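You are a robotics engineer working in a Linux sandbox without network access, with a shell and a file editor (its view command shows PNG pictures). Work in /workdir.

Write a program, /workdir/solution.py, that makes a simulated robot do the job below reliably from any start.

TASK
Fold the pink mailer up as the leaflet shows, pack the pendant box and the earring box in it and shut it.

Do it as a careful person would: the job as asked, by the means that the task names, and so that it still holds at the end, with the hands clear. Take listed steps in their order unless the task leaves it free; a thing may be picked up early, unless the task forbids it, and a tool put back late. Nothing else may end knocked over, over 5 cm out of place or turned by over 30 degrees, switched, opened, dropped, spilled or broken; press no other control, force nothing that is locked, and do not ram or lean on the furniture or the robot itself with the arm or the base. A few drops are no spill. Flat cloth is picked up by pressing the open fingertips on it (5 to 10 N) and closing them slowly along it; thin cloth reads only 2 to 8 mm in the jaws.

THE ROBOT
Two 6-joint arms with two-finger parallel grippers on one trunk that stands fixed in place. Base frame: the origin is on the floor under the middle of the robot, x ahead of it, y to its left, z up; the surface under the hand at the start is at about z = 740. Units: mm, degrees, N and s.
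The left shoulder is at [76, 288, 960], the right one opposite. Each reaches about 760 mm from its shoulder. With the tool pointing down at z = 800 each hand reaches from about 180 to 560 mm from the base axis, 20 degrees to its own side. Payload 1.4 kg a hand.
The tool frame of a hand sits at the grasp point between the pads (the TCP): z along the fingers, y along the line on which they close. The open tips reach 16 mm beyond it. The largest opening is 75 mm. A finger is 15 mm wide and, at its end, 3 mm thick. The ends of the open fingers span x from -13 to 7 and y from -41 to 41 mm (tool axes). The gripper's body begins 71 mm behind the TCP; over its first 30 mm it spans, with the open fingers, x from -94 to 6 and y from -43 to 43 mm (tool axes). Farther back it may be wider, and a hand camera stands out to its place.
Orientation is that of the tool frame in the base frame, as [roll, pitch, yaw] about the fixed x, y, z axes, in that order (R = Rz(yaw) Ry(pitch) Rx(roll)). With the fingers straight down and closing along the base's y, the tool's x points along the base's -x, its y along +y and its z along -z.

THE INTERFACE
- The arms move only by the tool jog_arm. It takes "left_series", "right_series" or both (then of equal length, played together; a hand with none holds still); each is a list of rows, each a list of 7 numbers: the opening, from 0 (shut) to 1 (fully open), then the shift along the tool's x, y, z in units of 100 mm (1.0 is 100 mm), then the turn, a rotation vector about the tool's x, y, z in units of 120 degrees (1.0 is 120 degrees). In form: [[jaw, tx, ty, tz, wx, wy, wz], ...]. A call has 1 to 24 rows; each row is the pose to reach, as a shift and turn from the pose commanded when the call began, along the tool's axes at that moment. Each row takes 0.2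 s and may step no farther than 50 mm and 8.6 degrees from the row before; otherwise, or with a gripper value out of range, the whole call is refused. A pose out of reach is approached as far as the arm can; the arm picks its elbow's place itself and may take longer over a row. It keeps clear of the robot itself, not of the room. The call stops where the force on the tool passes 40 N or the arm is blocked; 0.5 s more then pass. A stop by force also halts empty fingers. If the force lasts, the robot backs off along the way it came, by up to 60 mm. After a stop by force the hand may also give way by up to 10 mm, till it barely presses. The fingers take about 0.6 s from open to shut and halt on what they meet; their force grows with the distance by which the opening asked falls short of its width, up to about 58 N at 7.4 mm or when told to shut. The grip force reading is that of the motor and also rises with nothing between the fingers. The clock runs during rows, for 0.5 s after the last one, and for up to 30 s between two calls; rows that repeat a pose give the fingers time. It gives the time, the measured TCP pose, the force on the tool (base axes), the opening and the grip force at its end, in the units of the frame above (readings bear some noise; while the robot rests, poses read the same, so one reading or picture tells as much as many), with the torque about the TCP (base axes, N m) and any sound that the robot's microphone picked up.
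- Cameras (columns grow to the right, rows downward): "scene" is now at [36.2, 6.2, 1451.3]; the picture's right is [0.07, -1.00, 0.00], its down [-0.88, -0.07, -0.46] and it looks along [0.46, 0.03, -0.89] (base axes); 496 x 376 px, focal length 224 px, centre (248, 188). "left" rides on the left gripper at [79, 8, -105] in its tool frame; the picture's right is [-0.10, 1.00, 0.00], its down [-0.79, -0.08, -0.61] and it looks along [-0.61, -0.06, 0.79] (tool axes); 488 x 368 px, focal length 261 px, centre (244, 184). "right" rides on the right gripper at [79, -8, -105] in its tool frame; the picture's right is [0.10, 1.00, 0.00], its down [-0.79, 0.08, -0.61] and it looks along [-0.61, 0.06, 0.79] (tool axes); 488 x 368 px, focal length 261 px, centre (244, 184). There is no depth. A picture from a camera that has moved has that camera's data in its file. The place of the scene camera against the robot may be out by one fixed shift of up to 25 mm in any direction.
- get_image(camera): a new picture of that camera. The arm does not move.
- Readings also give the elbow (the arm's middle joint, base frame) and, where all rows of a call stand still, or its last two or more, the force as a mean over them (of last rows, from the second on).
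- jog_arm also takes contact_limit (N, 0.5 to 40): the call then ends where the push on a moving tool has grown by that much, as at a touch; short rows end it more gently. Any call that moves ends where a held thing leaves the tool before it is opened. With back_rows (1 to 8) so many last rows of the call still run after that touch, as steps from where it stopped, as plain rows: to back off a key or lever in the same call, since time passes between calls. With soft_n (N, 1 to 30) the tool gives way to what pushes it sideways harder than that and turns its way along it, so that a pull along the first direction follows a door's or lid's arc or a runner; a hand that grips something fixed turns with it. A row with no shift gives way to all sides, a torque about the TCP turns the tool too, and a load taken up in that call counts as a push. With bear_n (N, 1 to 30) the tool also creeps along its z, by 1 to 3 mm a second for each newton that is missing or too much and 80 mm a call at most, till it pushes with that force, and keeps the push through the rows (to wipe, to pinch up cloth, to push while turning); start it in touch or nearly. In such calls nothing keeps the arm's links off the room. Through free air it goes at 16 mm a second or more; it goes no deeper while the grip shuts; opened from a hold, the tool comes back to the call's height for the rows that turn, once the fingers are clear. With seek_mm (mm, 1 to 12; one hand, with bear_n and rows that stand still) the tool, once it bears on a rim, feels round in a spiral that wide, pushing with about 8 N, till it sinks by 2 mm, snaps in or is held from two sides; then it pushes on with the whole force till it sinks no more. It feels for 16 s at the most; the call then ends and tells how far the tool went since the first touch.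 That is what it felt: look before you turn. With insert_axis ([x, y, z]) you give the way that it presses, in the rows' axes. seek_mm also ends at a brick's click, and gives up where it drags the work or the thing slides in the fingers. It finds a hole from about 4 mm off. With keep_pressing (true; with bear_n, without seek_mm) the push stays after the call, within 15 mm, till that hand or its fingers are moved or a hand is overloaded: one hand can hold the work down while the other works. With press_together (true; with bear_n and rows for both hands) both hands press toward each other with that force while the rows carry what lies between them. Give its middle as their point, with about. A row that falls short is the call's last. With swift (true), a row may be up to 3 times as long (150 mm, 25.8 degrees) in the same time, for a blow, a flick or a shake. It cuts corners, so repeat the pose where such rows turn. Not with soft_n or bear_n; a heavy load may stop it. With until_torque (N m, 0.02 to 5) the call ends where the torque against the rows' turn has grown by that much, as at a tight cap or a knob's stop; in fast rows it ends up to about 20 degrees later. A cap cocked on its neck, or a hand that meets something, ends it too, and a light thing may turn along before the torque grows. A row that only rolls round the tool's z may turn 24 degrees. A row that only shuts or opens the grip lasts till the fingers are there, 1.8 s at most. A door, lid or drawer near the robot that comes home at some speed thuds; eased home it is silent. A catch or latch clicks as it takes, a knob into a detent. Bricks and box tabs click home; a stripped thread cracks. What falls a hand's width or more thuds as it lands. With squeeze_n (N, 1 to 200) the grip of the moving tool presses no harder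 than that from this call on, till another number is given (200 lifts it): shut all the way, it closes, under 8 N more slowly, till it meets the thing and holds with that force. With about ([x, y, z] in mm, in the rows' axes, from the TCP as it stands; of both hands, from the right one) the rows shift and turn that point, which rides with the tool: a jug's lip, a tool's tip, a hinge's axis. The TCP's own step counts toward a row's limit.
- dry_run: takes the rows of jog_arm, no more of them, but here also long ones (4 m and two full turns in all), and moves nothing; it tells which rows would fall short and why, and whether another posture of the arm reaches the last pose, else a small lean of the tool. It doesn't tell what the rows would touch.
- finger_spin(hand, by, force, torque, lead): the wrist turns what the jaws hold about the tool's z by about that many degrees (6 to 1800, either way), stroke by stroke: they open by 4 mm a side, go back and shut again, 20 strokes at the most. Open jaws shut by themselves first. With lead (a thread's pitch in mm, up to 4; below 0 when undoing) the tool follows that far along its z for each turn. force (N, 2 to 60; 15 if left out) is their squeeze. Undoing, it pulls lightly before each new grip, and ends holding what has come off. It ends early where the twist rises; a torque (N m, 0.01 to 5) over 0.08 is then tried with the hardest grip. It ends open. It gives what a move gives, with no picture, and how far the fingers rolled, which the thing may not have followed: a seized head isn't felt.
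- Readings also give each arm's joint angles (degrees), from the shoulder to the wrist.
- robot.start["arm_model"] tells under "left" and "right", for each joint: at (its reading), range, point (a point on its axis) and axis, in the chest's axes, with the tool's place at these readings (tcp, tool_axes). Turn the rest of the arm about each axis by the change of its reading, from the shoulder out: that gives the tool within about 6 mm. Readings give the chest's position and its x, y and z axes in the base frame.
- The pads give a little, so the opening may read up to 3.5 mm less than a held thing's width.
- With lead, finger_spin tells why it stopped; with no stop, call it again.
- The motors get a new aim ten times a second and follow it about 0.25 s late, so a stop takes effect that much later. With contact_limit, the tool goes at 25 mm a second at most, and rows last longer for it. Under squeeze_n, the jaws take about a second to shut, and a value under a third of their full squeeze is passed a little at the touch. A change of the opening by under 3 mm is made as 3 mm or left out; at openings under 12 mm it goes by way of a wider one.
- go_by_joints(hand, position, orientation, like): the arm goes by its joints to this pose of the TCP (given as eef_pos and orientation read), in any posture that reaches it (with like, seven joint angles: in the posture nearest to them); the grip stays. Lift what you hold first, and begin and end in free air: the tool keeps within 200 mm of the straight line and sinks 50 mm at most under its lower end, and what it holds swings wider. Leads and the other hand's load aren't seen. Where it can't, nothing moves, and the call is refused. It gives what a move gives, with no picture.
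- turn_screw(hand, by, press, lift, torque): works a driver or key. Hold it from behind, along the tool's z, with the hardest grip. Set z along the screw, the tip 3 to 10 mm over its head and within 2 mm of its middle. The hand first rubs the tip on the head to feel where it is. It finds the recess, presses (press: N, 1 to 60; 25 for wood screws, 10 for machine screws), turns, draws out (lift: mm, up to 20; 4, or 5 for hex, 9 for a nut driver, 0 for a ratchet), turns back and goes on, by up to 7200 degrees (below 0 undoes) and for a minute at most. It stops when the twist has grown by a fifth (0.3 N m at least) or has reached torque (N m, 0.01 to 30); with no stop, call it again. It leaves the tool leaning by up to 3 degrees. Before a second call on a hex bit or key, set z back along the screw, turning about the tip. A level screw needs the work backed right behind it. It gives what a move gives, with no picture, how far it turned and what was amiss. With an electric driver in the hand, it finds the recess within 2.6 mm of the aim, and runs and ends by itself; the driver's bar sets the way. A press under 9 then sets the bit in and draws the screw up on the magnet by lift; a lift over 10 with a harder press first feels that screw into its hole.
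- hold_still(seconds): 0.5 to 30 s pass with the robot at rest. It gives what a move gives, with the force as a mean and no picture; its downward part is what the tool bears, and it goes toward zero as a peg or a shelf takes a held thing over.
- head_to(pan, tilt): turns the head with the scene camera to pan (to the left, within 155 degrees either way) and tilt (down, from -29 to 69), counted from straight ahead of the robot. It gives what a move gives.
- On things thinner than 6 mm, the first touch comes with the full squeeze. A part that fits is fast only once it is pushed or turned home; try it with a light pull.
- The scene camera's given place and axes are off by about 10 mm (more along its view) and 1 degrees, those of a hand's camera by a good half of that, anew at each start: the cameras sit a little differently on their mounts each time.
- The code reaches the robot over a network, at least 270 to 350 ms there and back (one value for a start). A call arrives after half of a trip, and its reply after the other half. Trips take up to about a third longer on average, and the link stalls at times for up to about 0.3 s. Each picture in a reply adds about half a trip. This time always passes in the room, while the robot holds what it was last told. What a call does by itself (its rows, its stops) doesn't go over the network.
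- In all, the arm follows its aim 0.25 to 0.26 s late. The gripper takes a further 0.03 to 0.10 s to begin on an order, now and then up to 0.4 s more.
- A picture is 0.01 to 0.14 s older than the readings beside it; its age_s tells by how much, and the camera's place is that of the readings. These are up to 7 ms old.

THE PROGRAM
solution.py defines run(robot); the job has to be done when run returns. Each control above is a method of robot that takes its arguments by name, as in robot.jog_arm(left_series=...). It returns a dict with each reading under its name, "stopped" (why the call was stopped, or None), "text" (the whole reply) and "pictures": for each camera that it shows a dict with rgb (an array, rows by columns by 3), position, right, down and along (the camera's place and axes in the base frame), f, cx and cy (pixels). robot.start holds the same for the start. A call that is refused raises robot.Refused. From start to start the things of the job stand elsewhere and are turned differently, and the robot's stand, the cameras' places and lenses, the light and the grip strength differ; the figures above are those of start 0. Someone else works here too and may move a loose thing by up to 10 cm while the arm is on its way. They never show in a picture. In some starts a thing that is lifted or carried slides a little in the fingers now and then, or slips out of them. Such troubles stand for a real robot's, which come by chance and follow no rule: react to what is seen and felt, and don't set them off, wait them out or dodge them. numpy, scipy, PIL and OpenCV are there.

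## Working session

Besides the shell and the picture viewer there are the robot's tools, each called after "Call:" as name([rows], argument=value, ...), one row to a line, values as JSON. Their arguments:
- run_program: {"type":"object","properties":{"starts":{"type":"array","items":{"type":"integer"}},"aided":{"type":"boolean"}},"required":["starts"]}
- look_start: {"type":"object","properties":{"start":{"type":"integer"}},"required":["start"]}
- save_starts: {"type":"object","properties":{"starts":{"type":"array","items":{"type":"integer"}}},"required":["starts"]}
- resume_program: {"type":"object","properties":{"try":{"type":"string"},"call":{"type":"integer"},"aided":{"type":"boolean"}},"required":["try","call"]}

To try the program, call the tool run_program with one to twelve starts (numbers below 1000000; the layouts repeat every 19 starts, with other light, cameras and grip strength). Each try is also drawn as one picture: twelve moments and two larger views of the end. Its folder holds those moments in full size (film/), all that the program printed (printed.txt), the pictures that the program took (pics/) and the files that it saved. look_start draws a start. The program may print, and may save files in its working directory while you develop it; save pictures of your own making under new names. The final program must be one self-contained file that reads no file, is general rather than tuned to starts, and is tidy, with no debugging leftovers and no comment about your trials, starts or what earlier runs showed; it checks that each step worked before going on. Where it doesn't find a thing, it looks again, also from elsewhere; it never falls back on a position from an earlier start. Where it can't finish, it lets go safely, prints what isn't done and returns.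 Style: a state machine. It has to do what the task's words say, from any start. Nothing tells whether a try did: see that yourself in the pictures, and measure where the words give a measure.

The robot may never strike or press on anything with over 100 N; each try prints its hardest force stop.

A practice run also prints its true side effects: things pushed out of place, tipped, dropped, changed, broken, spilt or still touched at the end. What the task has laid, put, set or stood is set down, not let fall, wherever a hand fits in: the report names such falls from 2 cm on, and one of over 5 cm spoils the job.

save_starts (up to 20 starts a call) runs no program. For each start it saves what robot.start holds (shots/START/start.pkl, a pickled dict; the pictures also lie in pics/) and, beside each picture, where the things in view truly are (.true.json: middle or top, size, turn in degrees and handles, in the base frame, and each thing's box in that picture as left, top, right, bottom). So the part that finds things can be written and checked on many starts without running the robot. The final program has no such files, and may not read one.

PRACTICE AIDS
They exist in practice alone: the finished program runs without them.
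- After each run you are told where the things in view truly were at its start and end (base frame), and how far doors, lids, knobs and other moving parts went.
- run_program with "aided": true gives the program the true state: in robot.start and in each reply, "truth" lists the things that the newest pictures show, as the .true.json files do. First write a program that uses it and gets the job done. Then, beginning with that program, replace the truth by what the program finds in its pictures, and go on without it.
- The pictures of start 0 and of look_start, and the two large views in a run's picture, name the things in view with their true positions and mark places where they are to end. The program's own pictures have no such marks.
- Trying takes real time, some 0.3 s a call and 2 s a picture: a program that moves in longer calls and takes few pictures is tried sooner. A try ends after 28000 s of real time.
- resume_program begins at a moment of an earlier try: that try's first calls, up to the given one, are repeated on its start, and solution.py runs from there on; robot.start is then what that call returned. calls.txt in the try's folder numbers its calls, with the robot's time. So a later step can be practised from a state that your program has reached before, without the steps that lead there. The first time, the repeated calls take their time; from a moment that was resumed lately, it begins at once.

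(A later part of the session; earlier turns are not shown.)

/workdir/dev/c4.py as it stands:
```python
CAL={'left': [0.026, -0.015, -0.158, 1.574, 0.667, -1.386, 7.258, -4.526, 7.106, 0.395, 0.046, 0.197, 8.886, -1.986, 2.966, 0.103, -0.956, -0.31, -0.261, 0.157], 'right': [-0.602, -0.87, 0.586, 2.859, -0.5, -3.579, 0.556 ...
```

```bash
cd /workdir; cat src/e_motion.py; cat dev/harness.py dev/x2.py dev/mk.py
```

```text
# ---------------------------------------------------------------- moving the arms

ROBOT_PLATE = balls(sheet(vec(100, -430, 880), 62 * EX, 860 * EY, 22), 14)
PARK = {hand: (vec(300, 400 * s, 960), tool(180 + 15 * s)) for hand, s in SIDE.items()}


@dataclass
class Aim:
    """A pose for a hand, in the mailer's frame."""
    place: np.ndarray          # where the working point is to be
    axes: np.ndarray
    jaw: float = 0.0           # opening in mm
    force: tuple = (0, 0, 0)   # what the working point is to push with
    point: tuple = (0, 0, 0)   # the working point, from midway between the tips, in the tool's axes

    def moved(self, shift, **changes):
        return replace(self, place=np.add(self.place, shift), **changes)

    def drawn_back(self, distance, **changes):
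        return self.moved(-distance * self.axes[:, 2], **changes)

    def tip(self, mailer):
        return mailer.world(self.place - self.axes @ self.point), mailer.axes @ self.axes


class Motion:
    """Moves the soft arms: each command leads its target by the friction and the load to be expected."""

    def __init__(self, robot):
        self.robot = robot
        self.arms = {hand: Arm(hand, robot.start) for hand in SIDE}
        self.mailer = None
        self.things = {}

    # -- commands

    def jog(self, series, **options):
        """Plays (joint command, opening) rows of equal number for one hand or both."""
        rows, last = {hand: [] for hand in series}, {hand: self.arms[hand].command for hand in series}
        for step in zip(*series.values()):
            ends = [Chain(hand, [last[hand], q]) for hand, (q, _) in zip(series, step)]
            parts = 1 + int(max(max(norm(c.tcp[1] - c.tcp[0]) / 45, norm(rotvec(c.axes[0].T @ c.axes[1])) / 8)
                                for c in ends))
            for hand, (q, jaw) in zip(series, step):
                rows[hand] += [(between, jaw) for between in np.linspace(last[hand], q, parts + 1)[1:]]
                last[hand] = q
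        for first in range(0, len(rows[hand]), 24):
            arguments = {}
            for hand in rows:
                arm, (commands, jaws) = self.arms[hand], zip(*rows[hand][first:first + 24])
                start, chain = Chain(hand, arm.command), Chain(hand, commands)
                arguments[hand + "_series"] = np.c_[np.clip(np.array(jaws) / OPEN, 0, 1),
                                                    (chain.tcp - start.tcp) @ start.axes / 100,
                                                    rotvec(start.axes.T @ chain.axes) / 120].tolist()
                arm.command, arm.jaw = commands[-1], jaws[-1]
            self.take(self.robot.jog_arm(**arguments, **options))

    def take(self, reply):
        for arm in self.arms.values():
            arm.read(reply)
        if reply["stopped"] or "short" in reply["text"]:
            for arm in self.arms.values():
                arm.halt()
            raise Trouble(f"an arm stopped: {reply['stopped'] or 'it fell short of its aim'}")

    def lead(self, hand, targets, jaws, pushes):
        arm, rows = self.arms[hand], []
        if (joint_margin(np.array(targets)) < np.minimum(1, joint_margin(arm.target) - .5)).any():
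            raise Trouble(f"the {hand} hand cannot reach its aim")
        for q, jaw, push in zip(targets, jaws, pushes):
            arm.drift = np.clip(arm.drift + (q - arm.target) / .1, -1, 1)
            arm.target, arm.push = q, push
            rows.append((q + PLAY * arm.drift + arm.trim + push * (1 / STIFFNESS + FLEX), jaw))
        return rows

    def move(self, step=12, least=1, **aims):
        """Takes one hand or both through their aims in straight lines, `step` mm a row."""
        series = {hand: [] for hand in aims}
        for ends in zip(*aims.values()):
            legs = [(self.arms[hand].tip(self.arms[hand].target), aim.tip(self.mailer))
                    for hand, aim in zip(aims, ends)]
            count = max(least, *(int(max(norm(b[0] - a[0]), 3 * norm(rotvec(a[1].T @ b[1]))) / step) + 1
                                 for a, b in legs))
            share = np.linspace(0, 1, count + 1)[1:, None]
            for hand, aim, (a, b) in zip(aims, ends, legs):
                arm = self.arms[hand]
                targets = arm.posture(a[0] + share * (b[0] - a[0]), a[1] @ turn(share * rotvec(a[1].T @ b[1])))
                chain = Chain(hand, targets[-1])
                push = chain.torques(chain.tcp + chain.axes @ (TIP + aim.point), self.mailer.axes @ aim.force)
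                series[hand] += self.lead(hand, targets, arm.jaw + share[:, 0] * (aim.jaw - arm.jaw),
                                          arm.push + share * (push - arm.push))
                arm.jaw = aim.jaw
        self.jog(series)

    def grip(self, hand, jaw, squeeze=200):
        self.jog({hand: [(self.arms[hand].command, jaw)]}, squeeze_n=squeeze)
        return self.arms[hand].opening

    def settle(self, hand, within=1.2):
        """In free air, trims away what friction has left between the target and the readings."""
        arm = self.arms[hand]
        for _ in range(4):
            if norm(arm.tip()[0] - arm.tip(arm.target)[0]) < within:
                return
            miss = arm.target - arm.q
            off = np.abs(miss) > .08
            arm.drift = np.where(off, np.clip(arm.drift + 1.2 * np.sign(miss), -1, 1), arm.drift)
            arm.trim = arm.trim + .7 * miss * off
            self.jog({hand: self.lead(hand, [arm.target], [arm.jaw], [arm.push])})

    def where(self, hand, point=(0, 0, 0)):
        """Where a working point of the hand has got to, in the mailer's frame."""
        tip, axes = self.arms[hand].tip()
        return self.mailer.local(tip + axes @ point)

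    # -- free moves

    def posture(self, hand, aim):
        return self.arms[hand].posture(*aim.tip(self.mailer))

    def obstacles(self, hand):
        other = self.arms[OTHER[hand]]
        around = [ROBOT_PLATE, other.outline(other.q, other.jaw) + [0, 0, 0, 15], *self.things.values()]
        return np.concatenate(around + ([self.mailer.outline()] if self.mailer else []))

    def room(self, hand, postures, jaw, obstacles):
        arm = self.arms[hand]
        return np.min([*arm.clearance(postures, jaw, obstacles), *arm.headroom(postures, jaw)], axis=0)

    def route(self, hand, goal, jaw):
        """Postures between which the arm can go straight by its joints without touching anything."""
        arm, obstacles = self.arms[hand], self.obstacles(hand)
        ends = np.array([arm.target, goal])
        at_ends = self.room(hand, ends, jaw, obstacles)
        chance = np.random.default_rng(0)

        def free(a, b):
            postures = np.linspace(a, b, int(np.abs(b - a).max() / 2.5) + 3)
            tips = arm.tip(postures)[0]
            needed = np.minimum(18, (at_ends[:, None] - 2 + .2 * norm(tips - arm.tip(ends)[0][:, None])).min(0))
            return all((self.room(hand, postures[k::4], jaw, obstacles) >= needed[k::4]).all() for k in (2, 0, 1))

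        def ways_out(q):
            tip, axes = arm.tip(q)
            shifts = [-b * axes[:, 2] + u * EZ for b, u in ((0, 60), (70, 0), (50, 70), (0, 140), (130, 40), (80, 160))]
            postures = arm.posture(tip + np.array(shifts), axes)
            return [[]] + [[p] for p in postures[joint_margin(postures) > 3] if free(q, p)]

        if free(*ends):
            return [goal]
        park = arm.posture(*PARK[hand])
        pairs = sorted(itertools.product(enumerate(ways_out(ends[0])), enumerate(ways_out(goal))),
                       key=lambda pair: pair[0][0] + pair[1][0])
        for attempt in range(150):
            middle = [[], [park]][attempt] if attempt < 2 else [
                (ends.mean(0) + park) / 2 + chance.normal(size=6) * [20, 15, 20, 20, 25, 25]]
            if middle and joint_margin(middle[0]) < 3:
                continue
            for (_, out), (_, into) in pairs if attempt < 2 else [pairs[chance.integers(len(pairs))]]:
                chain = [(out or [ends[0]])[0], *middle, (into or [goal])[0]]
                if all(free(a, b) for a, b in zip(chain, chain[1:])):
                    return out + middle + into + [goal]
        raise Trouble(f"the {hand} hand finds no free way")

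    def swing(self, hand, goal, jaw):
        """Takes an arm through free air to a posture."""
        arm = self.arms[hand]
        if joint_margin(goal) < 1:
            raise Trouble(f"the {hand} hand cannot reach its aim")
        targets, last = [], arm.target
        for q in self.route(hand, goal, max(jaw, arm.jaw)):
            share = np.linspace(0, 1, int(np.abs(q - last).max() / 5) + 3)[1:, None]
            targets += list(last + (q - last) * (share + share ** 2 * (3 - 2 * share)) / 2)
            last = q
        arm.trim = np.zeros(6)
        self.jog({hand: self.lead(hand, targets, np.linspace(arm.jaw, jaw, len(targets)), np.zeros((len(targets), 6)))})

    def travel(self, hand, aim):
        self.swing(hand, self.posture(hand, aim), aim.jaw)

    def park(self, hand):
        self.swing(hand, self.arms[hand].posture(*PARK[hand]), self.arms[hand].jaw)


import pickle, base64, builtins, time, traceback
np.set_printoptions(precision=1, suppress=True, linewidth=200)
_out = None
def print(*a):
    global _out
    _out = _out or open('out.txt', 'w')
    _out.write(' '.join(' '.join(str(x) for x in a).replace('[ ', '[').split()) + '\n'); _out.flush()
def short(n): return ''.join(w[0] for w in n.replace('lid wing', 'wing').replace('lid','Lid').split())
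class Proxy:
    def __init__(s, robot, calls): s.r, s.n, s.start, s.Refused, s.last, s.log, s.job, s.truth = robot, calls, robot.start, robot.Refused, robot.start, [], None, robot.start.get('truth')
    def __getattr__(s, name):
        def call(**k):
            r = getattr(s.r, name)(**k); s.n += 1
            if name == 'get_image':
                s.truth = r.get('truth'); p = dict(r['pictures'][k['camera']]); p['rgb'] = cv2.imencode('.png', p['rgb'])[1]
                s.log.append((s.n, k['camera'], p, {h: (a.q, a.opening, a.errors) for h, a in s.job.arms.items()}, s.truth, s.job.mailer and (s.job.mailer.x, s.job.mailer.y, s.job.mailer.yaw, dict(s.job.mailer.folds))))
            elif name != 'dry_run':
                s.last = r
                tx = [l for l in r['text'].split('\n') if l.split(':')[0] not in r and not l.startswith('stops so') and 'allow a turn' not in l and l.strip()]
                tx += [l for l in r['text'].split('\n') if 'short' in l]
                if tx or r['stopped'] or r.get('sound'): print('  TEXT', s.n, r['stopped'], r.get('sound'), tx)
            return r
        return call
def true_mailer(truth, old):
    T = {t['name'].replace('pink mailer ', ''): t for t in truth}
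    m = (old or Mailer(400, 100, 0)).folded({k: t['now'] for k, t in T.items() if 'now' in t})
    A, Bw = [], []
    MID = {'front wall': (-85.4, 0), 'back wall': (85.6, 0), 'lid': (169.6, 0), 'tuck flap': (251.5, 0)}
    for h, s in SIDE.items(): MID.update({h + ' front ear': (-84.1, s * 108.7), h + ' back ear': (84.1, s * 108.7), h + ' outer wall': (0, s * 119.8), h + ' wall top': (0, s * 154.7), h + ' inner wall': (0, s * 189.1)})
    for k, t in T.items():
        if k == 'pink mailer': A += [np.zeros(3)]; Bw += [t['centre']]
        elif k in MID and all(n in T or n == 'base' for n in (PANELS[k].parent, PANELS[PANELS[k].parent].parent or 'base')): A += [m.place(k, (*MID[k], 1.5))]; Bw += [t['centre']]
    if len(A) < 3: return m, T
    A, Bw = np.array(A)[:, :2], np.array(Bw)[:, :2]; a, b = A - A.mean(0), Bw - Bw.mean(0)
    yaw = atan2((a[:, 0] * b[:, 1] - a[:, 1] * b[:, 0]).sum(), (a * b).sum()); c = Bw.mean(0) - turn(yaw * EZ)[:2, :2] @ A.mean(0)
    return replace(m, x=c[0], y=c[1], yaw=yaw), T
def brief(m): return f'{m.x:.1f} {m.y:.1f} {m.yaw:.1f} ' + ' '.join(f'{short(k)}={v:.0f}' for k, v in m.folds.items() if abs(v) > 1.5)
class Dev:
    def peek(s, *cams, keep=True, tag=''):
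        truth = []
        for c in cams or ('scene',): s.robot.get_image(camera=c); truth += s.robot.truth or []
        if not truth: return
        m, s.T = true_mailer(truth, s.mailer); p = s.T.get('pink mailer', {})
        print(f'#{s.robot.n} {tag} true', brief(m), f"tilt {p.get('tilt')} z {p['centre'][2]}" if p.get('tilt') else '')
        if not keep: s.mailer = m
        return m
    def show(s, *hands):
        for h in hands:
            a = s.arms[h]; M = s.mailer.axes; c = Chain(h, a.q); tau = (a.command - a.q - PLAY * a.drift - a.trim) * STIFFNESS; w = 1 / (PLAY * STIFFNESS)
            J = np.array([c.torques(c.tcp + c.axes @ TIP, e) for e in np.eye(3)]).T
            print(f'   {s.robot.n}', h[0], 'at', s.where(h), 'err', (a.tip()[0] - a.tip(a.target)[0]) @ M, 'load', np.linalg.lstsq(J * w[:, None], tau * w, rcond=None)[0] @ M, 'op', a.opening)
    def mark(s, name):
        d = {k: v for k, v in s.__dict__.items() if k not in ('robot', 'arms', 'mailer')}
        d['_arms'] = {h: a.__dict__ for h, a in s.arms.items()}; d['_mailer'] = s.mailer and s.mailer.__dict__; d['_n'] = s.robot.n
        pickle.dump(d, open(f'mark_{name}.pkl', 'wb')); print(f'== mark {name} call {s.robot.n} t={s.robot.last["time"]:.0f}')
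def launch(robot, cls, body):
    d = pickle.loads(base64.b64decode(STATE)) if STATE else None
    p = Proxy(robot, d['_n'] if d else 0)
    if d:
        job = cls.__new__(cls); job.robot = p; job.arms = {}
        for h, v in d.pop('_arms').items(): job.arms[h] = Arm.__new__(Arm); job.arms[h].__dict__.update(v)
        m = d.pop('_mailer'); job.mailer = m and Mailer(**m); job.__dict__.update(d)
    else: job = cls(p)
    p.job = job
    try: body(job)
    except Exception:
        print(traceback.format_exc()[-900:]); builtins.print('FAILED', traceback.format_exc()[-300:])
    finally: pickle.dump(p.log, open('log.pkl', 'wb'))
L, Rr = 'left', 'right'
FAKE = False
class X(Motion, Dev):
    def see(s, expect={}, pose=None, cams=('scene',), tag=''):
        s.mailer = s.mailer.folded(expect)
        if pose: s.mailer = replace(s.mailer, x=pose[0], y=pose[1], yaw=pose[2])
        s.peek(*cams, keep=False, tag=tag)
    def clamp(s, x, y, N):
        aims = {}
        for h, k in SIDE.items():
            for tilt in range(0, 45, 5):
                a = Aim(vec(x, k * (y + 1.5), 0), turn(-tilt * EY) @ tool(180, 11, 90 * k), point=(7.5 * min(1, tilt / 10), 0, 0))
                if joint_margin(s.posture(h, a)) > 20: break
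            aims[h] = a; s.travel(h, a.moved((0, k * 10, 30)))
        s.move(step=6, **{h: [aims[h].moved((0, k * 10, 0), force=(0, 0, -3))] for h, k in SIDE.items()}); s.show(L, Rr)
        s.move(step=3, least=4, **{h: [replace(aims[h], force=(0, -k * 1.5, -3)), replace(aims[h], force=(0, -k * (N + 1), -4))] for h, k in SIDE.items()}); s.show(L, Rr)
        return {h: replace(aims[h], force=(0, -k * N, 0)) for h, k in SIDE.items()}
    def unclamp(s, aims):
        s.move(step=8, least=2, **{h: [replace(aims[h], force=(0, 0, 0)), aims[h].moved((0, k * 14, 6), force=(0, 0, 0)), aims[h].moved((0, k * 20, 50), force=(0, 0, 0))] for h, k in SIDE.items()})
    def carry(s, pose):
        aims = {h: replace(a, force=np.add(a.force, (0, 0, -4))) for h, a in s.clamp(0, WALL_END, 3).items()}
        m0 = s.mailer; path = {h: [] for h in SIDE}
        for t in np.linspace(0, 1, 7)[1:]:
            m = Mailer(*(np.array([m0.x, m0.y, m0.yaw]) * (1 - t) + np.array(pose) * t)); Q = m0.axes.T @ m.axes
            for h, a in aims.items(): path[h].append(replace(a, place=m0.local(m.world(a.place)), axes=Q @ a.axes, force=Q @ a.force))
        s.move(step=8, **path); s.mailer = replace(m, folds=m0.folds); s.show(L, Rr); s.peek()
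        return aims
    def buckle(s, aims, hinge, length, angle, N):
        arc = lambda t, h: replace(aims[h], place=vec(aims[h].place[0], SIDE[h] * (hinge + length * cos(t) + 2), max(length * sin(t), aims[h].place[2])), force=(0, -SIDE[h] * np.interp(t, [0, angle], N), np.interp(t, [0, 13], [0, 1])))
        for a, b in ((0, angle / 2), (angle / 2, angle)):
            s.move(step=3, **{h: [arc(t, h) for t in np.linspace(a, b, 4)[1:]] for h in SIDE}); s.show(L, Rr); s.peek()
        s.unclamp({h: replace(arc(angle * .4, h), force=(0, 0, 0)) for h in SIDE})
    def hook(s, h, E, az, Lp, P, N, top, name, step=24, w=36.5):
        d = heading(az); ax = heading(az + 90)
        opts = [turn(2.4 * ax) @ turn(t * d) @ tool(az + c) for t in (0, 10, -10, 20, -20) for c in (90, -90)]
        A = vec(*E, 3) + d * (3 - 2 * w)
        def aim(R0, psi, z=0, w=w, f=0, share=1, jaw=None):
            sg = np.sign(R0[:, 1] @ d); cx = 7 if R0[2, 0] < -.05 else -4 if R0[2, 0] > .05 else 0; R = turn(-psi * ax) @ R0; pt = vec(cx, -sg * w * share, 0)
            return Aim(A + z * EZ + R @ (pt - vec(cx, -sg * w, 0)), R, 2 * w if jaw is None else jaw, (0, 0, -f), pt)
        score = lambda R0: min(20, *(joint_margin(s.posture(h, aim(R0, p))) for p in (0, top))) + min(0, s.room(h, s.posture(h, aim(R0, 0))[None], 73, ROBOT_PLATE)[0] * 0) + 5 * R0[0, 0] * -.2 - 10 * abs(R0[2, 0])
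        R0 = max(opts, key=score)
        s.travel(h, aim(R0, 0, 35)); s.move(**{h: [aim(R0, 0, 4)]}); s.settle(h)
        s.move(least=2, **{h: [aim(R0, 0, 0, f=3, share=0), aim(R0, 0, 0, f=P / 2, share=.3), aim(R0, 0, 0, f=P, share=.55)]}); s.show(h)
        w2 = min(w, (s.grip(h, 0, N) or 70) / 2)
        s.move(step=step, **{h: [aim(R0, 0, 0, w2, P, 1, 0), aim(R0, top, 0, w2, P, 1, 0)]}); s.show(h); m = s.peek(h)
        op = s.arms[h].opening
        s.grip(h, 75); s.move(**{h: [aim(R0, top * .6, 0, 37.5), aim(R0, top * .5, 45, 37.5)]}); s.see(cams=(h, 'scene'))
        print('RESULT', name, P, N, step, 'tilt', round(R0[2, 0], 2), 'op', 2 * w2, op, 'held', m and round(m.folds[name]), 'set', round(s.mailer.folds[name]))
def body(s):
    if not MARK:
        for h in SIDE: s.arms[h].errors = np.array(CAL[h]); s.arms[h].errors[14] -= 1.2 * SIDE[h]
        s.peek('scene', keep=False)
        s.unclamp(s.carry((365, 110, 0))); s.see(); s.mark('p1')
    s.park(Rr)
    s.hook(L, (180, 131.3), 90, 54, 20, 8, 26, 'left lid wing')
    s.hook(L, (80, 135), 90, 50, 18, 6, 26, 'left back ear')
    s.hook(L, (-80, 135), 90, 50, 20, 9, 26, 'left front ear')
    s.hook(L, (0, WALL_END), 90, 68, 18, 6, 36, 'left inner wall', w=37)
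    s.park(L)
    s.hook(Rr, (180, -131.3), -90, 54, 20, 8, 26, 'right lid wing')
    s.hook(Rr, (80, -135), -90, 50, 14, 5, 26, 'right back ear')
    s.hook(Rr, (-80, -135), -90, 50, 20, 8, 26, 'right front ear', step=6)
    s.hook(Rr, (0, -WALL_END), -90, 68, 20, 8, 36, 'right inner wall', w=37)
    s.hook(Rr, (-LID_HINGE, -40), 180, 63, 23, 10, 24, 'front wall')
def run(robot): launch(robot, X, body)
"""mk.py experiment [run mark]: builds solution.py; with a mark, for resuming."""
import sys,glob,base64,pickle,os
os.chdir('/workdir')
src=''.join(open(f).read() for f in sorted(glob.glob('src/[a-y]_*.py'))); state=''; mark=''
if len(sys.argv)>2:
    run=glob.glob(f'runs/{int(sys.argv[2]):03d}_*')[0]; mark=sys.argv[3]; b=open(f'{run}/mark_{mark}.pkl','rb').read(); state=base64.b64encode(b).decode(); print('resume',os.path.basename(run),'call',pickle.loads(b)['_n'])
open('solution.py','w').write(src+f'STATE={state!r}\nMARK={mark!r}\n'+open('dev/c4.py').read()+open('dev/harness.py').read()+open(f'dev/{sys.argv[1]}.py').read())
```

```bash
cd /workdir; sed -i "/'right lid wing')/d" dev/x2.py; python3 dev/mk.py x2; python3 dev/fake.py 4; tail -5 /tmp/out.txt; cat dev/fake.py dev/o.sh dev/last.sh
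```

```text
fake end 64 calls 127 s
76 r at [ 6.8 -176.7 23.4] err [0. 0. 0.] load [ 0.8 -1.3 -19.4] op 0.0
RESULT right inner wall 20 8 24 tilt -0.17 op 70.0 0.0 held None set 0
84 r at [-83.8 -33.2 2.7] err [-0. -0. 0.] load [-2.2 0.9 -25.8] op 73.0
86 r at [-79.4 -33.2 17. ] err [0. 0. 0.] load [-2.2 1. -21.3] op 0.0
RESULT front wall 23 10 24 tilt -0.17 op 70.0 0.0 held None set 0
import sys,pickle,json,os,runpy,types,numpy as np
sys.path.insert(0,'/workdir/dev')
from kin import *
class Fake:
    class Refused(Exception): pass
    def __init__(s,n):
        s.start=pickle.load(open(f'/workdir/shots/{n}/start.pkl','rb')); s.truth=[]
        for c in ('scene','left','right'): s.truth+=json.load(open(f'/workdir/shots/{n}/pics/000_{c}.true.json'))['things']
        s.start['truth']=s.truth; s.t=0; s.n=0; s.op={h:75 for h in SIDE}; s.P={}
    def reply(s,job):
        r=dict(s.start,time=s.t,stopped=None,text='')
        for h,a in job.arms.items():
            p,R=fk(h,a.target); r[h+'_eef_pos']=list(p); r[h+'_orientation']=list(Rot.from_matrix(R).as_euler('xyz',degrees=True)); r[h+'_opening']=max(a.jaw,getattr(job,'fake_hold',0))
        return r
    def jog_arm(s,**k):
        s.n+=1; s.t+=max(len(v) for n,v in k.items() if 'series' in n)*.2+.8
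        return s.reply(sys._getframe(1).f_locals['s'].job)
    def hold_still(s,seconds): s.t+=seconds; return s.reply(sys._getframe(1).f_locals['s'].job)
    def get_image(s,camera): return dict(pictures=s.start['pictures'],truth=s.truth if s.n==0 and not s.resumed else None)
if __name__=='__main__':
    os.chdir('/tmp'); f=Fake(int(sys.argv[1]) if len(sys.argv)>1 else 4); m=types.ModuleType('sol'); sys.modules['sol']=m
    exec(compile(open('/workdir/solution.py').read(),'solution.py','exec'),m.__dict__); f.resumed=bool(m.STATE); m.FAKE=True; m.run(f); print('fake end',f.n,'calls',round(f.t),'s')
#!/bin/bash
cd /workdir; R=$(ls -d runs/* | sort -V | tail -1); cat $R/out.txt | grep -E "${1:-.}" | cut -c1-${2:-170}
#!/bin/bash
# usage: last.sh [sed range of pics] [cols] [scale]
cd /workdir; R=$(ls -d runs/* | sort -V | tail -1); echo $R
python3 dev/mont.py v/a.png ${2:-4} ${3:-1} $(ls $R/pics/*.png | sort -V | sed -n "${1:-4,15p}")
```

Call:
run_program(starts=[4], aided=true)

```text
start 4: the program ran to its end; ended at 128 s after 66 calls; force stops 0; side effects: mailer back is still touched; mailer right back ear is still touched; picture: runs/024_start4/film.png
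truly, at the start (base frame, mm): pink mailer middle [424.0, -25.0, 741.0], turned -105.0 degrees; pendant box middle [517.0, -282.0, 757.0], turned -56.0 degrees; pink mailer inside top [428.0, -26.0, 743.0], turned -105.0 degrees; earring box middle [430.0, -341.0, 757.0], turned -56.0 degrees; pink mailer left inner wall middle [472.0, 158.0, 741.0], turned to 0.0 degrees (shut 90.0, open 0.0); pink mailer left front ear middle [370.0, 101.0, 741.0], turned to -0.0 degrees (shut 90.0, open 0.0); pink mailer left wall top middle [463.0, 125.0, 741.0], turned to 0.0 degrees (shut 90.0, open 0.0); pink mailer left outer wall middle [454.0, 91.0, 741.0], turned to -0.0 degrees (shut 90.0, open 0.0); order board middle [476.0, -310.0, 744.0], turned -56.0 degrees; pink mailer right inner wall middle [376.0, -208.0, 741.0], turned to 0.0 degrees (shut 90.0, open 0.0); pink mailer right wall top middle [384.0, -175.0, 741.0], turned to 0.0 degrees (shut 90.0, open 0.0); pink mailer front wall middle [341.0, -3.0, 741.0], turned to 0.0 degrees (shut 90.0, open 0.0)
truly, at the end (base frame, mm): pink mailer middle [378.0, 105.0, 742.0], turned -91.0 degrees; pendant box middle [517.0, -282.0, 757.0], turned -56.0 degrees; pink mailer inside top [382.0, 105.0, 743.0], turned -91.0 degrees; pink mailer right back ear middle [460.0, -5.0, 742.0], turned to 0.1 degrees (shut 90.0, open 0.0); pink mailer right outer wall middle [376.0, -15.0, 742.0], turned to 0.0 degrees (shut 90.0, open 0.0); pink mailer right lid wing middle [546.0, 2.0, 742.0], turned to 0.0 degrees (shut 90.0, open 0.0); pink mailer right wall top middle [375.0, -50.0, 742.0], turned to -0.0 degrees (shut 90.0, open 0.0); pink mailer back wall middle [464.0, 103.0, 741.0], turned to 0.0 degrees (shut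 90.0, open 0.0); pink mailer right inner wall middle [374.0, -84.0, 742.0], turned to -0.0 degrees (shut 90.0, open 0.0); pink mailer lid middle [547.0, 102.0, 742.0], turned to 0.1 degrees (shut 90.0, open 0.0); pink mailer right front ear middle [292.0, -2.0, 742.0], turned to 0.2 degrees (shut 90.0, open 0.0); pink mailer front wall middle [293.0, 107.0, 742.0], turned to 0.0 degrees (shut 90.0, open 0.0); pink mailer tuck flap middle [627.0, 100.0, 742.0], turned to 0.3 degrees (shut 90.0, open 0.0); pink mailer left back ear middle [464.0, 212.0, 747.0], turned to 12.7 degrees (shut 90.0, open 0.0); pink mailer left lid wing middle [549.0, 202.0, 746.0], turned to 11.3 degrees (shut 90.0, open 0.0); pink mailer left outer wall middle [380.0, 225.0, 742.0], turned to 0.0 degrees (shut 90.0, open 0.0)
truly, parts that move: pink mailer left inner wall turns from 90 (shut) to 0 (open) degrees: 0 at the start, -0.3 to 23.1 on the way, 5.8 at the end; pink mailer left front ear turns from 90 (shut) to 0 (open) degrees: -0 at the start, -0 to 10.6 on the way, 10.6 at the end; pink mailer left wall top turns from 90 (shut) to 0 (open) degrees: 0 at the start, 0 to 16.4 on the way, 2.5 at the end; pink mailer left outer wall turns from 90 (shut) to 0 (open) degrees: -0 at the start, -0.1 to 0.2 on the way, 0 at the end; pink mailer right inner wall turns from 90 (shut) to 0 (open) degrees: 0 at the start, 0 to 0 on the way, -0 at the end; pink mailer right wall top turns from 90 (shut) to 0 (open) degrees: 0 at the start, 0 to 0 on the way, -0 at the end; pink mailer front wall turns from 90 (shut) to 0 (open) degrees: 0 at the start, 0 to 0.1 on the way, 0 at the end; pink mailer left back ear turns from 90 (shut) to 0 (open) degrees: 0 at the start, 0 to 33.9 on the way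, 12.7 at the end
FAILED ^^^^^^^^
                              arm.push + share * (push - arm.push))
                              ^^^^^^^^^^^^^^^^^^^^^^^^^^^^^^^^^^^^^
  File "solution.py", line 455, in lead
    raise Trouble(f"the {hand} hand cannot reach its aim")
<run_path>.Trouble: the right hand cannot reach its aim
```

```bash
cd /workdir; dev/o.sh . 200
```

```text
#1 true 423.8 -24.9 -14.7
4 l at [-2.3 230.7 0.1] err [-2.2 -0. 0.1] load [0.2 0. -3.2] op 0.0
4 r at [ -4.5 -231.9 -0.2] err [-4.4 -1.2 -0.2] load [0.4 0. -2.5] op 0.0
5 l at [-1.3 219.7 0.5] err [-1.2 -1. 0.5] load [-0.1 -4.3 -4.1] op 0.0
5 r at [ 0.1 -216.7 0.6] err [0.2 4. 0.6] load [0.3 3.6 -2.9] op 0.0
6 l at [21.3 208.1 1.6] err [21.4 -12.6 1.6] load [-2.8 -0. -2.9] op 0.0
6 r at [ 2.9 -232.7 0.4] err [ 3. -12. 0.5] load [-0.5 6.1 -6.6] op 0.0
#7 true 385.1 93.9 -2.8
#9 true 377.6 103.0 -1.0
== mark p1 call 9 t=21
13 l at [178.8 100.7 -2.6] err [-7.6 2.8 -6.4] load [-0.1 1.7 -20.6] op 72.8
15 l at [182.1 93.3 13.3] err [-4.4 1.8 -5.5] load [-0.6 1.4 -17.1] op 60.5
#16 true 377.4 104.1 -1.0 lw=32
#20 true 377.4 104.0 -1.0 lw=11
RESULT left lid wing 20 8 24 tilt -0.34 op 68.0 60.5 held 32 set 11
25 l at [80.3 103.1 -1.2] err [0.4 1.6 -2.7] load [-0.2 1.7 -19.2] op 74.5
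27 l at [80.1 96. 12.7] err [0.2 -0.9 -4.2] load [ 0.6 1.7 -15.6] op 62.2
#28 true 377.5 104.2 -1.0 lbe=34 lw=11
#32 true 377.4 104.1 -1.0 lbe=13 lw=11
RESULT left back ear 18 6 24 tilt 0.0 op 69.7 62.2 held 34 set 13
39 l at [-80.6 104.3 -0.5] err [-0.5 2.8 -2. ] load [-0.1 2. -21.3] op 74.8
41 l at [-79.9 96.7 13.2] err [0.1 -0.5 -3.9] load [ 0.9 1.9 -17.1] op 60.9
#42 true 378.1 104.7 -0.9 lfe=11 lbe=13 lw=11
#46 true 378.0 105.3 -1.0 lfe=11 lbe=13 lw=11
RESULT left front ear 20 9 24 tilt 0.0 op 70.4 60.9 held 11 set 11
50 l at [ 0.2 187.3 -0.6] err [0.2 2.1 -2.1] load [-0.1 1.7 -18.9] op 74.8
52 l at [ 0.5 176.8 18.9] err [0.6 -0.6 -3.5] load [ 1. 0.6 -15.2] op 65.3
#53 true 378.0 106.1 -1.0 lfe=11 lbe=13 lw=11 lwt=16 liw=23
#57 true 378.0 105.9 -1.0 lfe=11 lbe=13 lw=11 lwt=2 liw=6
RESULT left inner wall 18 6 24 tilt 0.0 op 70.0 65.3 held 23 set 6
65 r at [ 82.6 -105.4 0.4] err [-3.8 -3.7 -3.4] load [ 0.2 -1.3 -14.5] op 72.8
e 701, in body s.hook(Rr, (80, -135), -90, 50, 14, 5, 26, 'right back ear') ~~~~~~^^^^^^^^^^^^^^^^^^^^^^^^^^^^^^^^^^^^^^^^^^^^^^^^^^^^^^ File "solution.py", line 686, in hook s.move(step=step, **{h: [
```

```bash
cd /workdir; cat dev/design.py dev/d1.py; cat dev/flatfit.py dev/cal4.py; cat dev/c4.py
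```

```text
import sys,pickle,os
SRC=lambda *f:''.join(open(f'/workdir/src/{k}.py').read() for k in f)
exec(SRC('a_geom','b_arm','c_mailer','e_motion'))
np.set_printoptions(precision=1,suppress=True,linewidth=200)
class R0: start=pickle.load(open('/workdir/shots/4/start.pkl','rb'))
B=Motion(R0); L,Rr='left','right'
def put(h,aim):
    a=B.arms[h]; a.q=a.target=B.posture(h,aim) if aim else a.posture(*PARK[h]); a.jaw=aim.jaw if aim else 0
def rate(h,stroke,touch=()):
    """stroke: [(Aim,folds)]; returns joint margin, table(rest), fingers vs touched, fingers vs others, rest vs mailer, other arm, plate"""
    a=B.arms[h]; o=B.arms[OTHER[h]]; Q=np.array([B.posture(h,s[0]) for s in stroke]); J=np.array([s[0].jaw for s in stroke]); out=[]
    oo=o.outline(o.q,o.jaw)
    for q,(aim,f) in zip(Q,stroke):
        m=B.mailer.folded(f); t=a.clearance(q[None],aim.jaw,m.outline(touch)) if touch else [[99],[99]]; u=a.clearance(q[None],aim.jaw,m.outline([n for n in PANELS if n not in touch and (aim.place[2]>8 or m.outline([n])[:,2].max()>746)] or ['base']))
        out.append([joint_margin(q),a.headroom(q[None],aim.jaw)[1][0],t[0][0],u[0][0],min(t[1][0],u[1][0]),min(a.clearance(q[None],aim.jaw,oo))[0],min(a.clearance(q[None],aim.jaw,ROBOT_PLATE))[0]])
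    return np.array(out)
def search(h,make,grid,touch=(),top=8,need=(12,15,-2,5,12,45,20)):
    res=[]
    for g in itertools.product(*grid):
        st=make(*g)
        if joint_margin(np.array([B.posture(h,s[0]) for s in st])).min()<2: continue
        r=rate(h,st,touch).min(0); res.append((np.minimum(r-need,0).sum()+.02*np.minimum(r-need,15).sum(),g,r))
    res.sort(key=lambda x:-x[0]); print(len(res),'feasible: joint table touch fing rest other plate')
    for s,g,r in res[:top]: print('  ',g,np.round(r).astype(int))
def draw(views,size=420):
    """views: list of (mailer, {hand:(q,jaw)})"""
    cols=[]
    for m,arms in views:
        polys=[]; F=m.frames()
        for n,p in PANELS.items():
            for tri in [p.outline]: polys.append((m.world(F[n][1]+vec(*tri.T,1.5)@F[n][0].T),(200,160,240)))
        for h,(q,j) in arms.items():
            t,T=B.arms[h].frame(q); col=(90,160,90) if h==L else (170,110,60)
            for s in (1,-1):
                V=np.array([[x,s*(j/2+k*(1.5+.29*d)),16-d] for d in (0,87) for x in (6,-6.5-d) for k in (0,1)]); polys.append((t+V@T.T,col))
            w=max(45,j/2+27); polys.append((t+np.array(list(itertools.product((6,-94),(-w,w),(-71,-101))))@T.T,col))
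            polys.append((t+np.array(list(itertools.product((66,96),(-15,15),(-93,-123))))@T.T,col))
            polys.append((t+np.array(list(itertools.product((-74,-14),(-28,28),(-101,-190))))@T.T,col))
        ims=[]
        for e1,e2 in (((0,-1,0),(-1,0,0)),((0,-1,0),(0,0,-1)),((1,0,0),(0,0,-1))):
            e1,e2=np.array(e1,float),np.array(e2,float); im=np.full((size if e2[0] else size*5//8,size,3),255,'u1'); c=m.origin+(0 if e2[0] else 50*EZ)
            for P,col in sorted(polys,key=lambda p:-(p[0]@np.cross(e1,e2)).mean()):
                u=np.round(np.c_[(P-c)@e1,(P-c)@e2]*size/560+size/2).astype('i4')
                if col[2]!=240: u=cv2.convexHull(u)
                ov=im.copy(); cv2.fillPoly(ov,[u],col); im=cv2.addWeighted(ov,.5,im,.5,0); cv2.polylines(im,[u],True,tuple(v//2 for v in col))
            ims.append(im)
        cols.append(np.vstack(ims))
    cv2.imwrite('/workdir/v/a.png',np.hstack(cols))
def now(): return {h:(a.q,a.jaw) for h,a in B.arms.items()}
def show(h,stroke): draw([(B.mailer.folded(f),{**now(),h:(B.posture(h,a),a.jaw)}) for a,f in stroke])
from design import *
for cx in (300,380):
    B.mailer=Mailer(cx,240,0); put(L,None); put(Rr,None); print('cx',cx)
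    for h,s in SIDE.items():
        for nm,p in (('end',(0,s*222,0)),('wing',(180,s*134,0)),('ear',(-80,s*138,0))):
            if nm=='ear': B.mailer.x=410
            print(h,nm,[(k,c,int(joint_margin(B.posture(h,Aim(np.array(p),turn(-k*EY)@tool(c,12,90*s)))))) for k in (0,15,30) for c in (180,0)])
            B.mailer.x=cx
B.mailer=Mailer(300,240,0)
print('B1 holder')
search(L,lambda c,l,t:[(Aim(vec(-20,20,3),tool(c,l,t),60),{'back wall':a}) for a in (0,95)],[(90,270),(10,20,30),(90,270)])
put(L,Aim(vec(-20,20,3),tool(90,20,90),60))
def mk(c,l,t):
    R=tool(c,l,t); return [(Aim(B.mailer.folded({'back wall':a}).place('back wall',(180,-112,-2)),R,20,point=(0,-10*np.sign(R[2,1]),0)),{'back wall':a,'right lid wing':30*cos(a)}) for a in (0,30,60,90)]
search(Rr,mk,[(180,),(45,50,55),(270,260,280)],['right lid wing'])
show(Rr,mk(180,50,270))
import pickle,numpy as np,cv2,sys
sys.path.insert(0,'dev')
from kin import *
from scipy.ndimage import map_coordinates, gaussian_filter1d
from scipy.optimize import least_squares
np.set_printoptions(precision=2,suppress=True,linewidth=200)
# half outline, counter-clockwise pieces (inside on the left when X right, Y up)
HALF=[[(281,0),(281,51),(279.3,59.4),(274.6,66.6),(267.4,71.3),(259,73),(223,73)],
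 [(218,77.4),(203,132),(168,132),(154,122),(140,111),(129,100),(122,89),(119,77.4)],
 [(116,84.4),(115,109),(101,132),(60,132),(56,128),(56,84.4)],
 [(54,88),(54,151)],[(52,151),(50,220),(38,220)],[(18,220),(-18,220)],[(-38,220),(-50,220),(-52,151)],[(-54,151),(-54,88)],
 [(-56,84.4),(-56,128),(-60,132),(-101,132),(-115,109),(-116,84.4)],[(-117.5,84.4),(-117.5,10),(-110.4,7.1),(-107.5,0)],
 [(18,79),(18,83),(40,83),(40,79),(18,79)],[(-40,79),(-40,83),(-18,83),(-18,79),(-40,79)]]
def samples(H,step=3):
    P=[];N=[];I=[]
    for k,c in enumerate(H):
        c=np.array(c,float)
        for j,(a,b) in enumerate(zip(c[:-1],c[1:])):
            L=np.linalg.norm(b-a); n=max(1,int((L-2)/step)); d=(b-a)/L
            for t in (np.arange(n)+.5)/n:
                for s in (1,-1):
                    P.append([*((a+(b-a)*t)*[1,s]),3]);N.append([d[1],-d[0]*s,0]);I.append((k,j,t))
    return np.array(P),np.array(N),np.array(I)
def cam(p): return np.array(p['position'],float),Rot.from_matrix(np.column_stack([p['right'],p['down'],p['along']])).as_matrix()
def proj(P,c,R,p):
    q=(P-c)@R; z=np.maximum(q[...,2:],1); return q[...,:2]/z*p['f']+[p['cx']-.5,p['cy']-.5]
def pink(rgb):
    f=cv2.GaussianBlur(rgb.astype('f4'),(0,0),.7)+4
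    return (np.log(f[...,2]/f[...,1])>-.1)&(np.log(f[...,0]/f[...,1])>.15)&(f[...,0]>60)&(f[...,0]>f[...,2])
def measure(p,c,R,P,N,rng):
    rgb=p['rgb'].astype('f4'); u=proj(P,c,R,p); T=np.cross(N,[0,0,1]); t=proj(P+T*.1,c,R,p)-u; t/=np.linalg.norm(t,axis=1)[:,None]+1e-9
    n=np.c_[-t[:,1],t[:,0]]; n*=np.sign(np.sum(n*(proj(P+N*.1,c,R,p)-u),1))[:,None]
    s=np.arange(-rng-3,rng+3.01,.5); U=u[:,None]+n[:,None]*s[:,None]
    get=lambda im:cv2.remap(im,U[...,0].astype('f4'),U[...,1].astype('f4'),cv2.INTER_LINEAR,borderMode=cv2.BORDER_REPLICATE)
    B=get(rgb[...,2]); M=get(pink(p['rgb']).astype('f4'))
    dark=cv2.morphologyEx((rgb.max(2)<70).astype('u1'),cv2.MORPH_OPEN,np.ones((7,7),'u1')); dark[:150]=0
    D=get(cv2.dilate(dark,np.ones((9,9),'u1')).astype('f4'))
    g=-gaussian_filter1d(B,1.5,axis=1,order=1); g/=np.roll(B,4,1)+10
    sc=g*(np.roll(M,4,1)>.5)*(D==0)*((U[...,0]>2)&(U[...,0]<485)&(U[...,1]>2)&(U[...,1]<365)); sc[:,:6]=0; sc[:,-6:]=0
    k=np.argmax(np.minimum(sc,.06+sc*.1)*(1-.5*np.abs(s)/rng),1); i=np.arange(len(k)); G=-gaussian_filter1d(B,1.5,axis=1,order=1)
    ok=sc[i,k]>.02
    for _ in range(3): k=np.clip(k+(G[i,np.minimum(k+1,len(s)-1)]>G[i,k]).astype(int)-(G[i,k-1]>G[i,k]),1,len(s)-2)
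    a,b,c_=G[i,k-1],G[i,k],G[i,k+1]; d=s[k]+.25*np.clip((a-c_)/(a-2*b+c_-1e-9),-2,2)
    ok&=((P-c)@R[:,2]>30)
    return u+n*d[:,None],n,ok
def fit(p,c,R,P,N,ranges=(40,30,20,12,8,4,3,3)):
    c0,R0=c,R; x=np.zeros(6); piv=c0+R0[:,2]*130
    def pose(x):
        Q=Rot.from_rotvec(np.radians(x[3:])).as_matrix(); return piv+Q@(c0-piv)+x[:3],Q@R0
    for rng in ranges:
        m,n,ok=measure(p,*pose(x),P,N,rng)
        f=lambda x:np.r_[np.sum((proj(P[ok],*pose(x),p)-m[ok])*n[ok],1),x/[10,10,10,4,4,4]*rng/4]
        x=least_squares(f,x,loss='cauchy',f_scale=rng/6).x
    r=f(x)[:-6]
    return *pose(x),m,n,ok,r
def load(run):
    out=[]
    for e in pickle.load(open(run+'/log.pkl','rb')):
        if e[0] in SIDE: out.append((e[0],e[1]['pictures'][e[0]],e[2],e[3]))
    return out
if __name__=='__main__':
    V=load('runs/011_start4'); C=np.array([424,-25,740.]);M=Rz(-15)
    P,N,I=samples(HALF); ims=[]; res=[]
    for h,p,last,cmd in V:
        c,R=cam(p); c=M.T@(c-C); R=M.T@R
        c1,R1,m,n,ok,r=fit(p,c,R,P,N); res.append((c1,R1))
        dR=np.degrees(Rot.from_matrix(R1@R.T).as_rotvec())
        tip=M.T@(np.array(last[h+'_eef_pos'])-C)
        print(h[0],ok.sum(),'med %.2f'%np.median(np.abs(r)),'rot',M@dR,'tcp',M@(c1+R1@R.T@(tip-c)-tip))
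        im=p['rgb'].copy()
        for u,o in zip(proj(P,c1,R1,p),ok):
            if abs(u).max()<1000: cv2.circle(im,tuple(np.round(u).astype(int)),1,(0,255,0) if o else (0,0,255),-1)
        ims.append(cv2.resize(im,None,fx=.5,fy=.5,interpolation=cv2.INTER_AREA))
    pickle.dump(res,open('v/fit11.pkl','wb'))
    cv2.imwrite('v/a.png',np.vstack([np.hstack(ims[i:i+8]) for i in range(0,40,8)])[...,::-1])
from flatfit import *
exec(open('dev/lib2.py').read())
np.set_printoptions(precision=2,suppress=True,linewidth=200)
V=load('runs/011_start4'); res,_=pickle.load(open('v/fit11b.pkl','rb')); C=np.array([424,-25,740.]);M=Rz(-15)
st=pickle.load(open('shots/4/start.pkl','rb'))
SIG=np.r_[[2]*6,[6]*3,[.6]*3,[15]*3,[1.5]*3,.5,.5]
out={}
for H in SIDE:
    a=Arm(H,st); D=[(ik(h,np.array(last[h+'_eef_pos']),rpy(last[h+'_orientation'])),M@c1+C,M@R1) for (h,p,last,cmd),(c1,R1) in zip(V,res) if h==H]
    def resid(x):
        o=[]
        for q,c1,R1 in D:
            c,R=a.camera(q,x); v=np.array([0,0,140.]); o.append(np.r_[c1+R1@v-c-R@v,rvec(R1@R.T)*4])
        return np.array(o)
    x=least_squares(lambda x:np.r_[resid(x).ravel()/.5,x/SIG],np.zeros(20),loss='soft_l1').x
    print(H,a.mc,x,resid(x).std(0)); out[H]=[round(float(v),3) for v in x]
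    print(a.mR)
open('dev/c4.py','w').write('CAL='+repr(out)+'\n')
CAL={'left': [0.026, -0.015, -0.158, 1.574, 0.667, -1.386, 7.258, -4.526, 7.106, 0.395, 0.046, 0.197, 8.886, -1.986, 2.966, 0.103, -0.956, -0.31, -0.261, 0.157], 'right': [-0.602, -0.87, 0.586, 2.859, -0.5, -3.579, 0.556, 0.367, -8.063, 0.547, 0.534, -0.172, 15.964, 4.28, -0.81, -0.122, -1.104, 0.003, 0.032, -0.127]}
```

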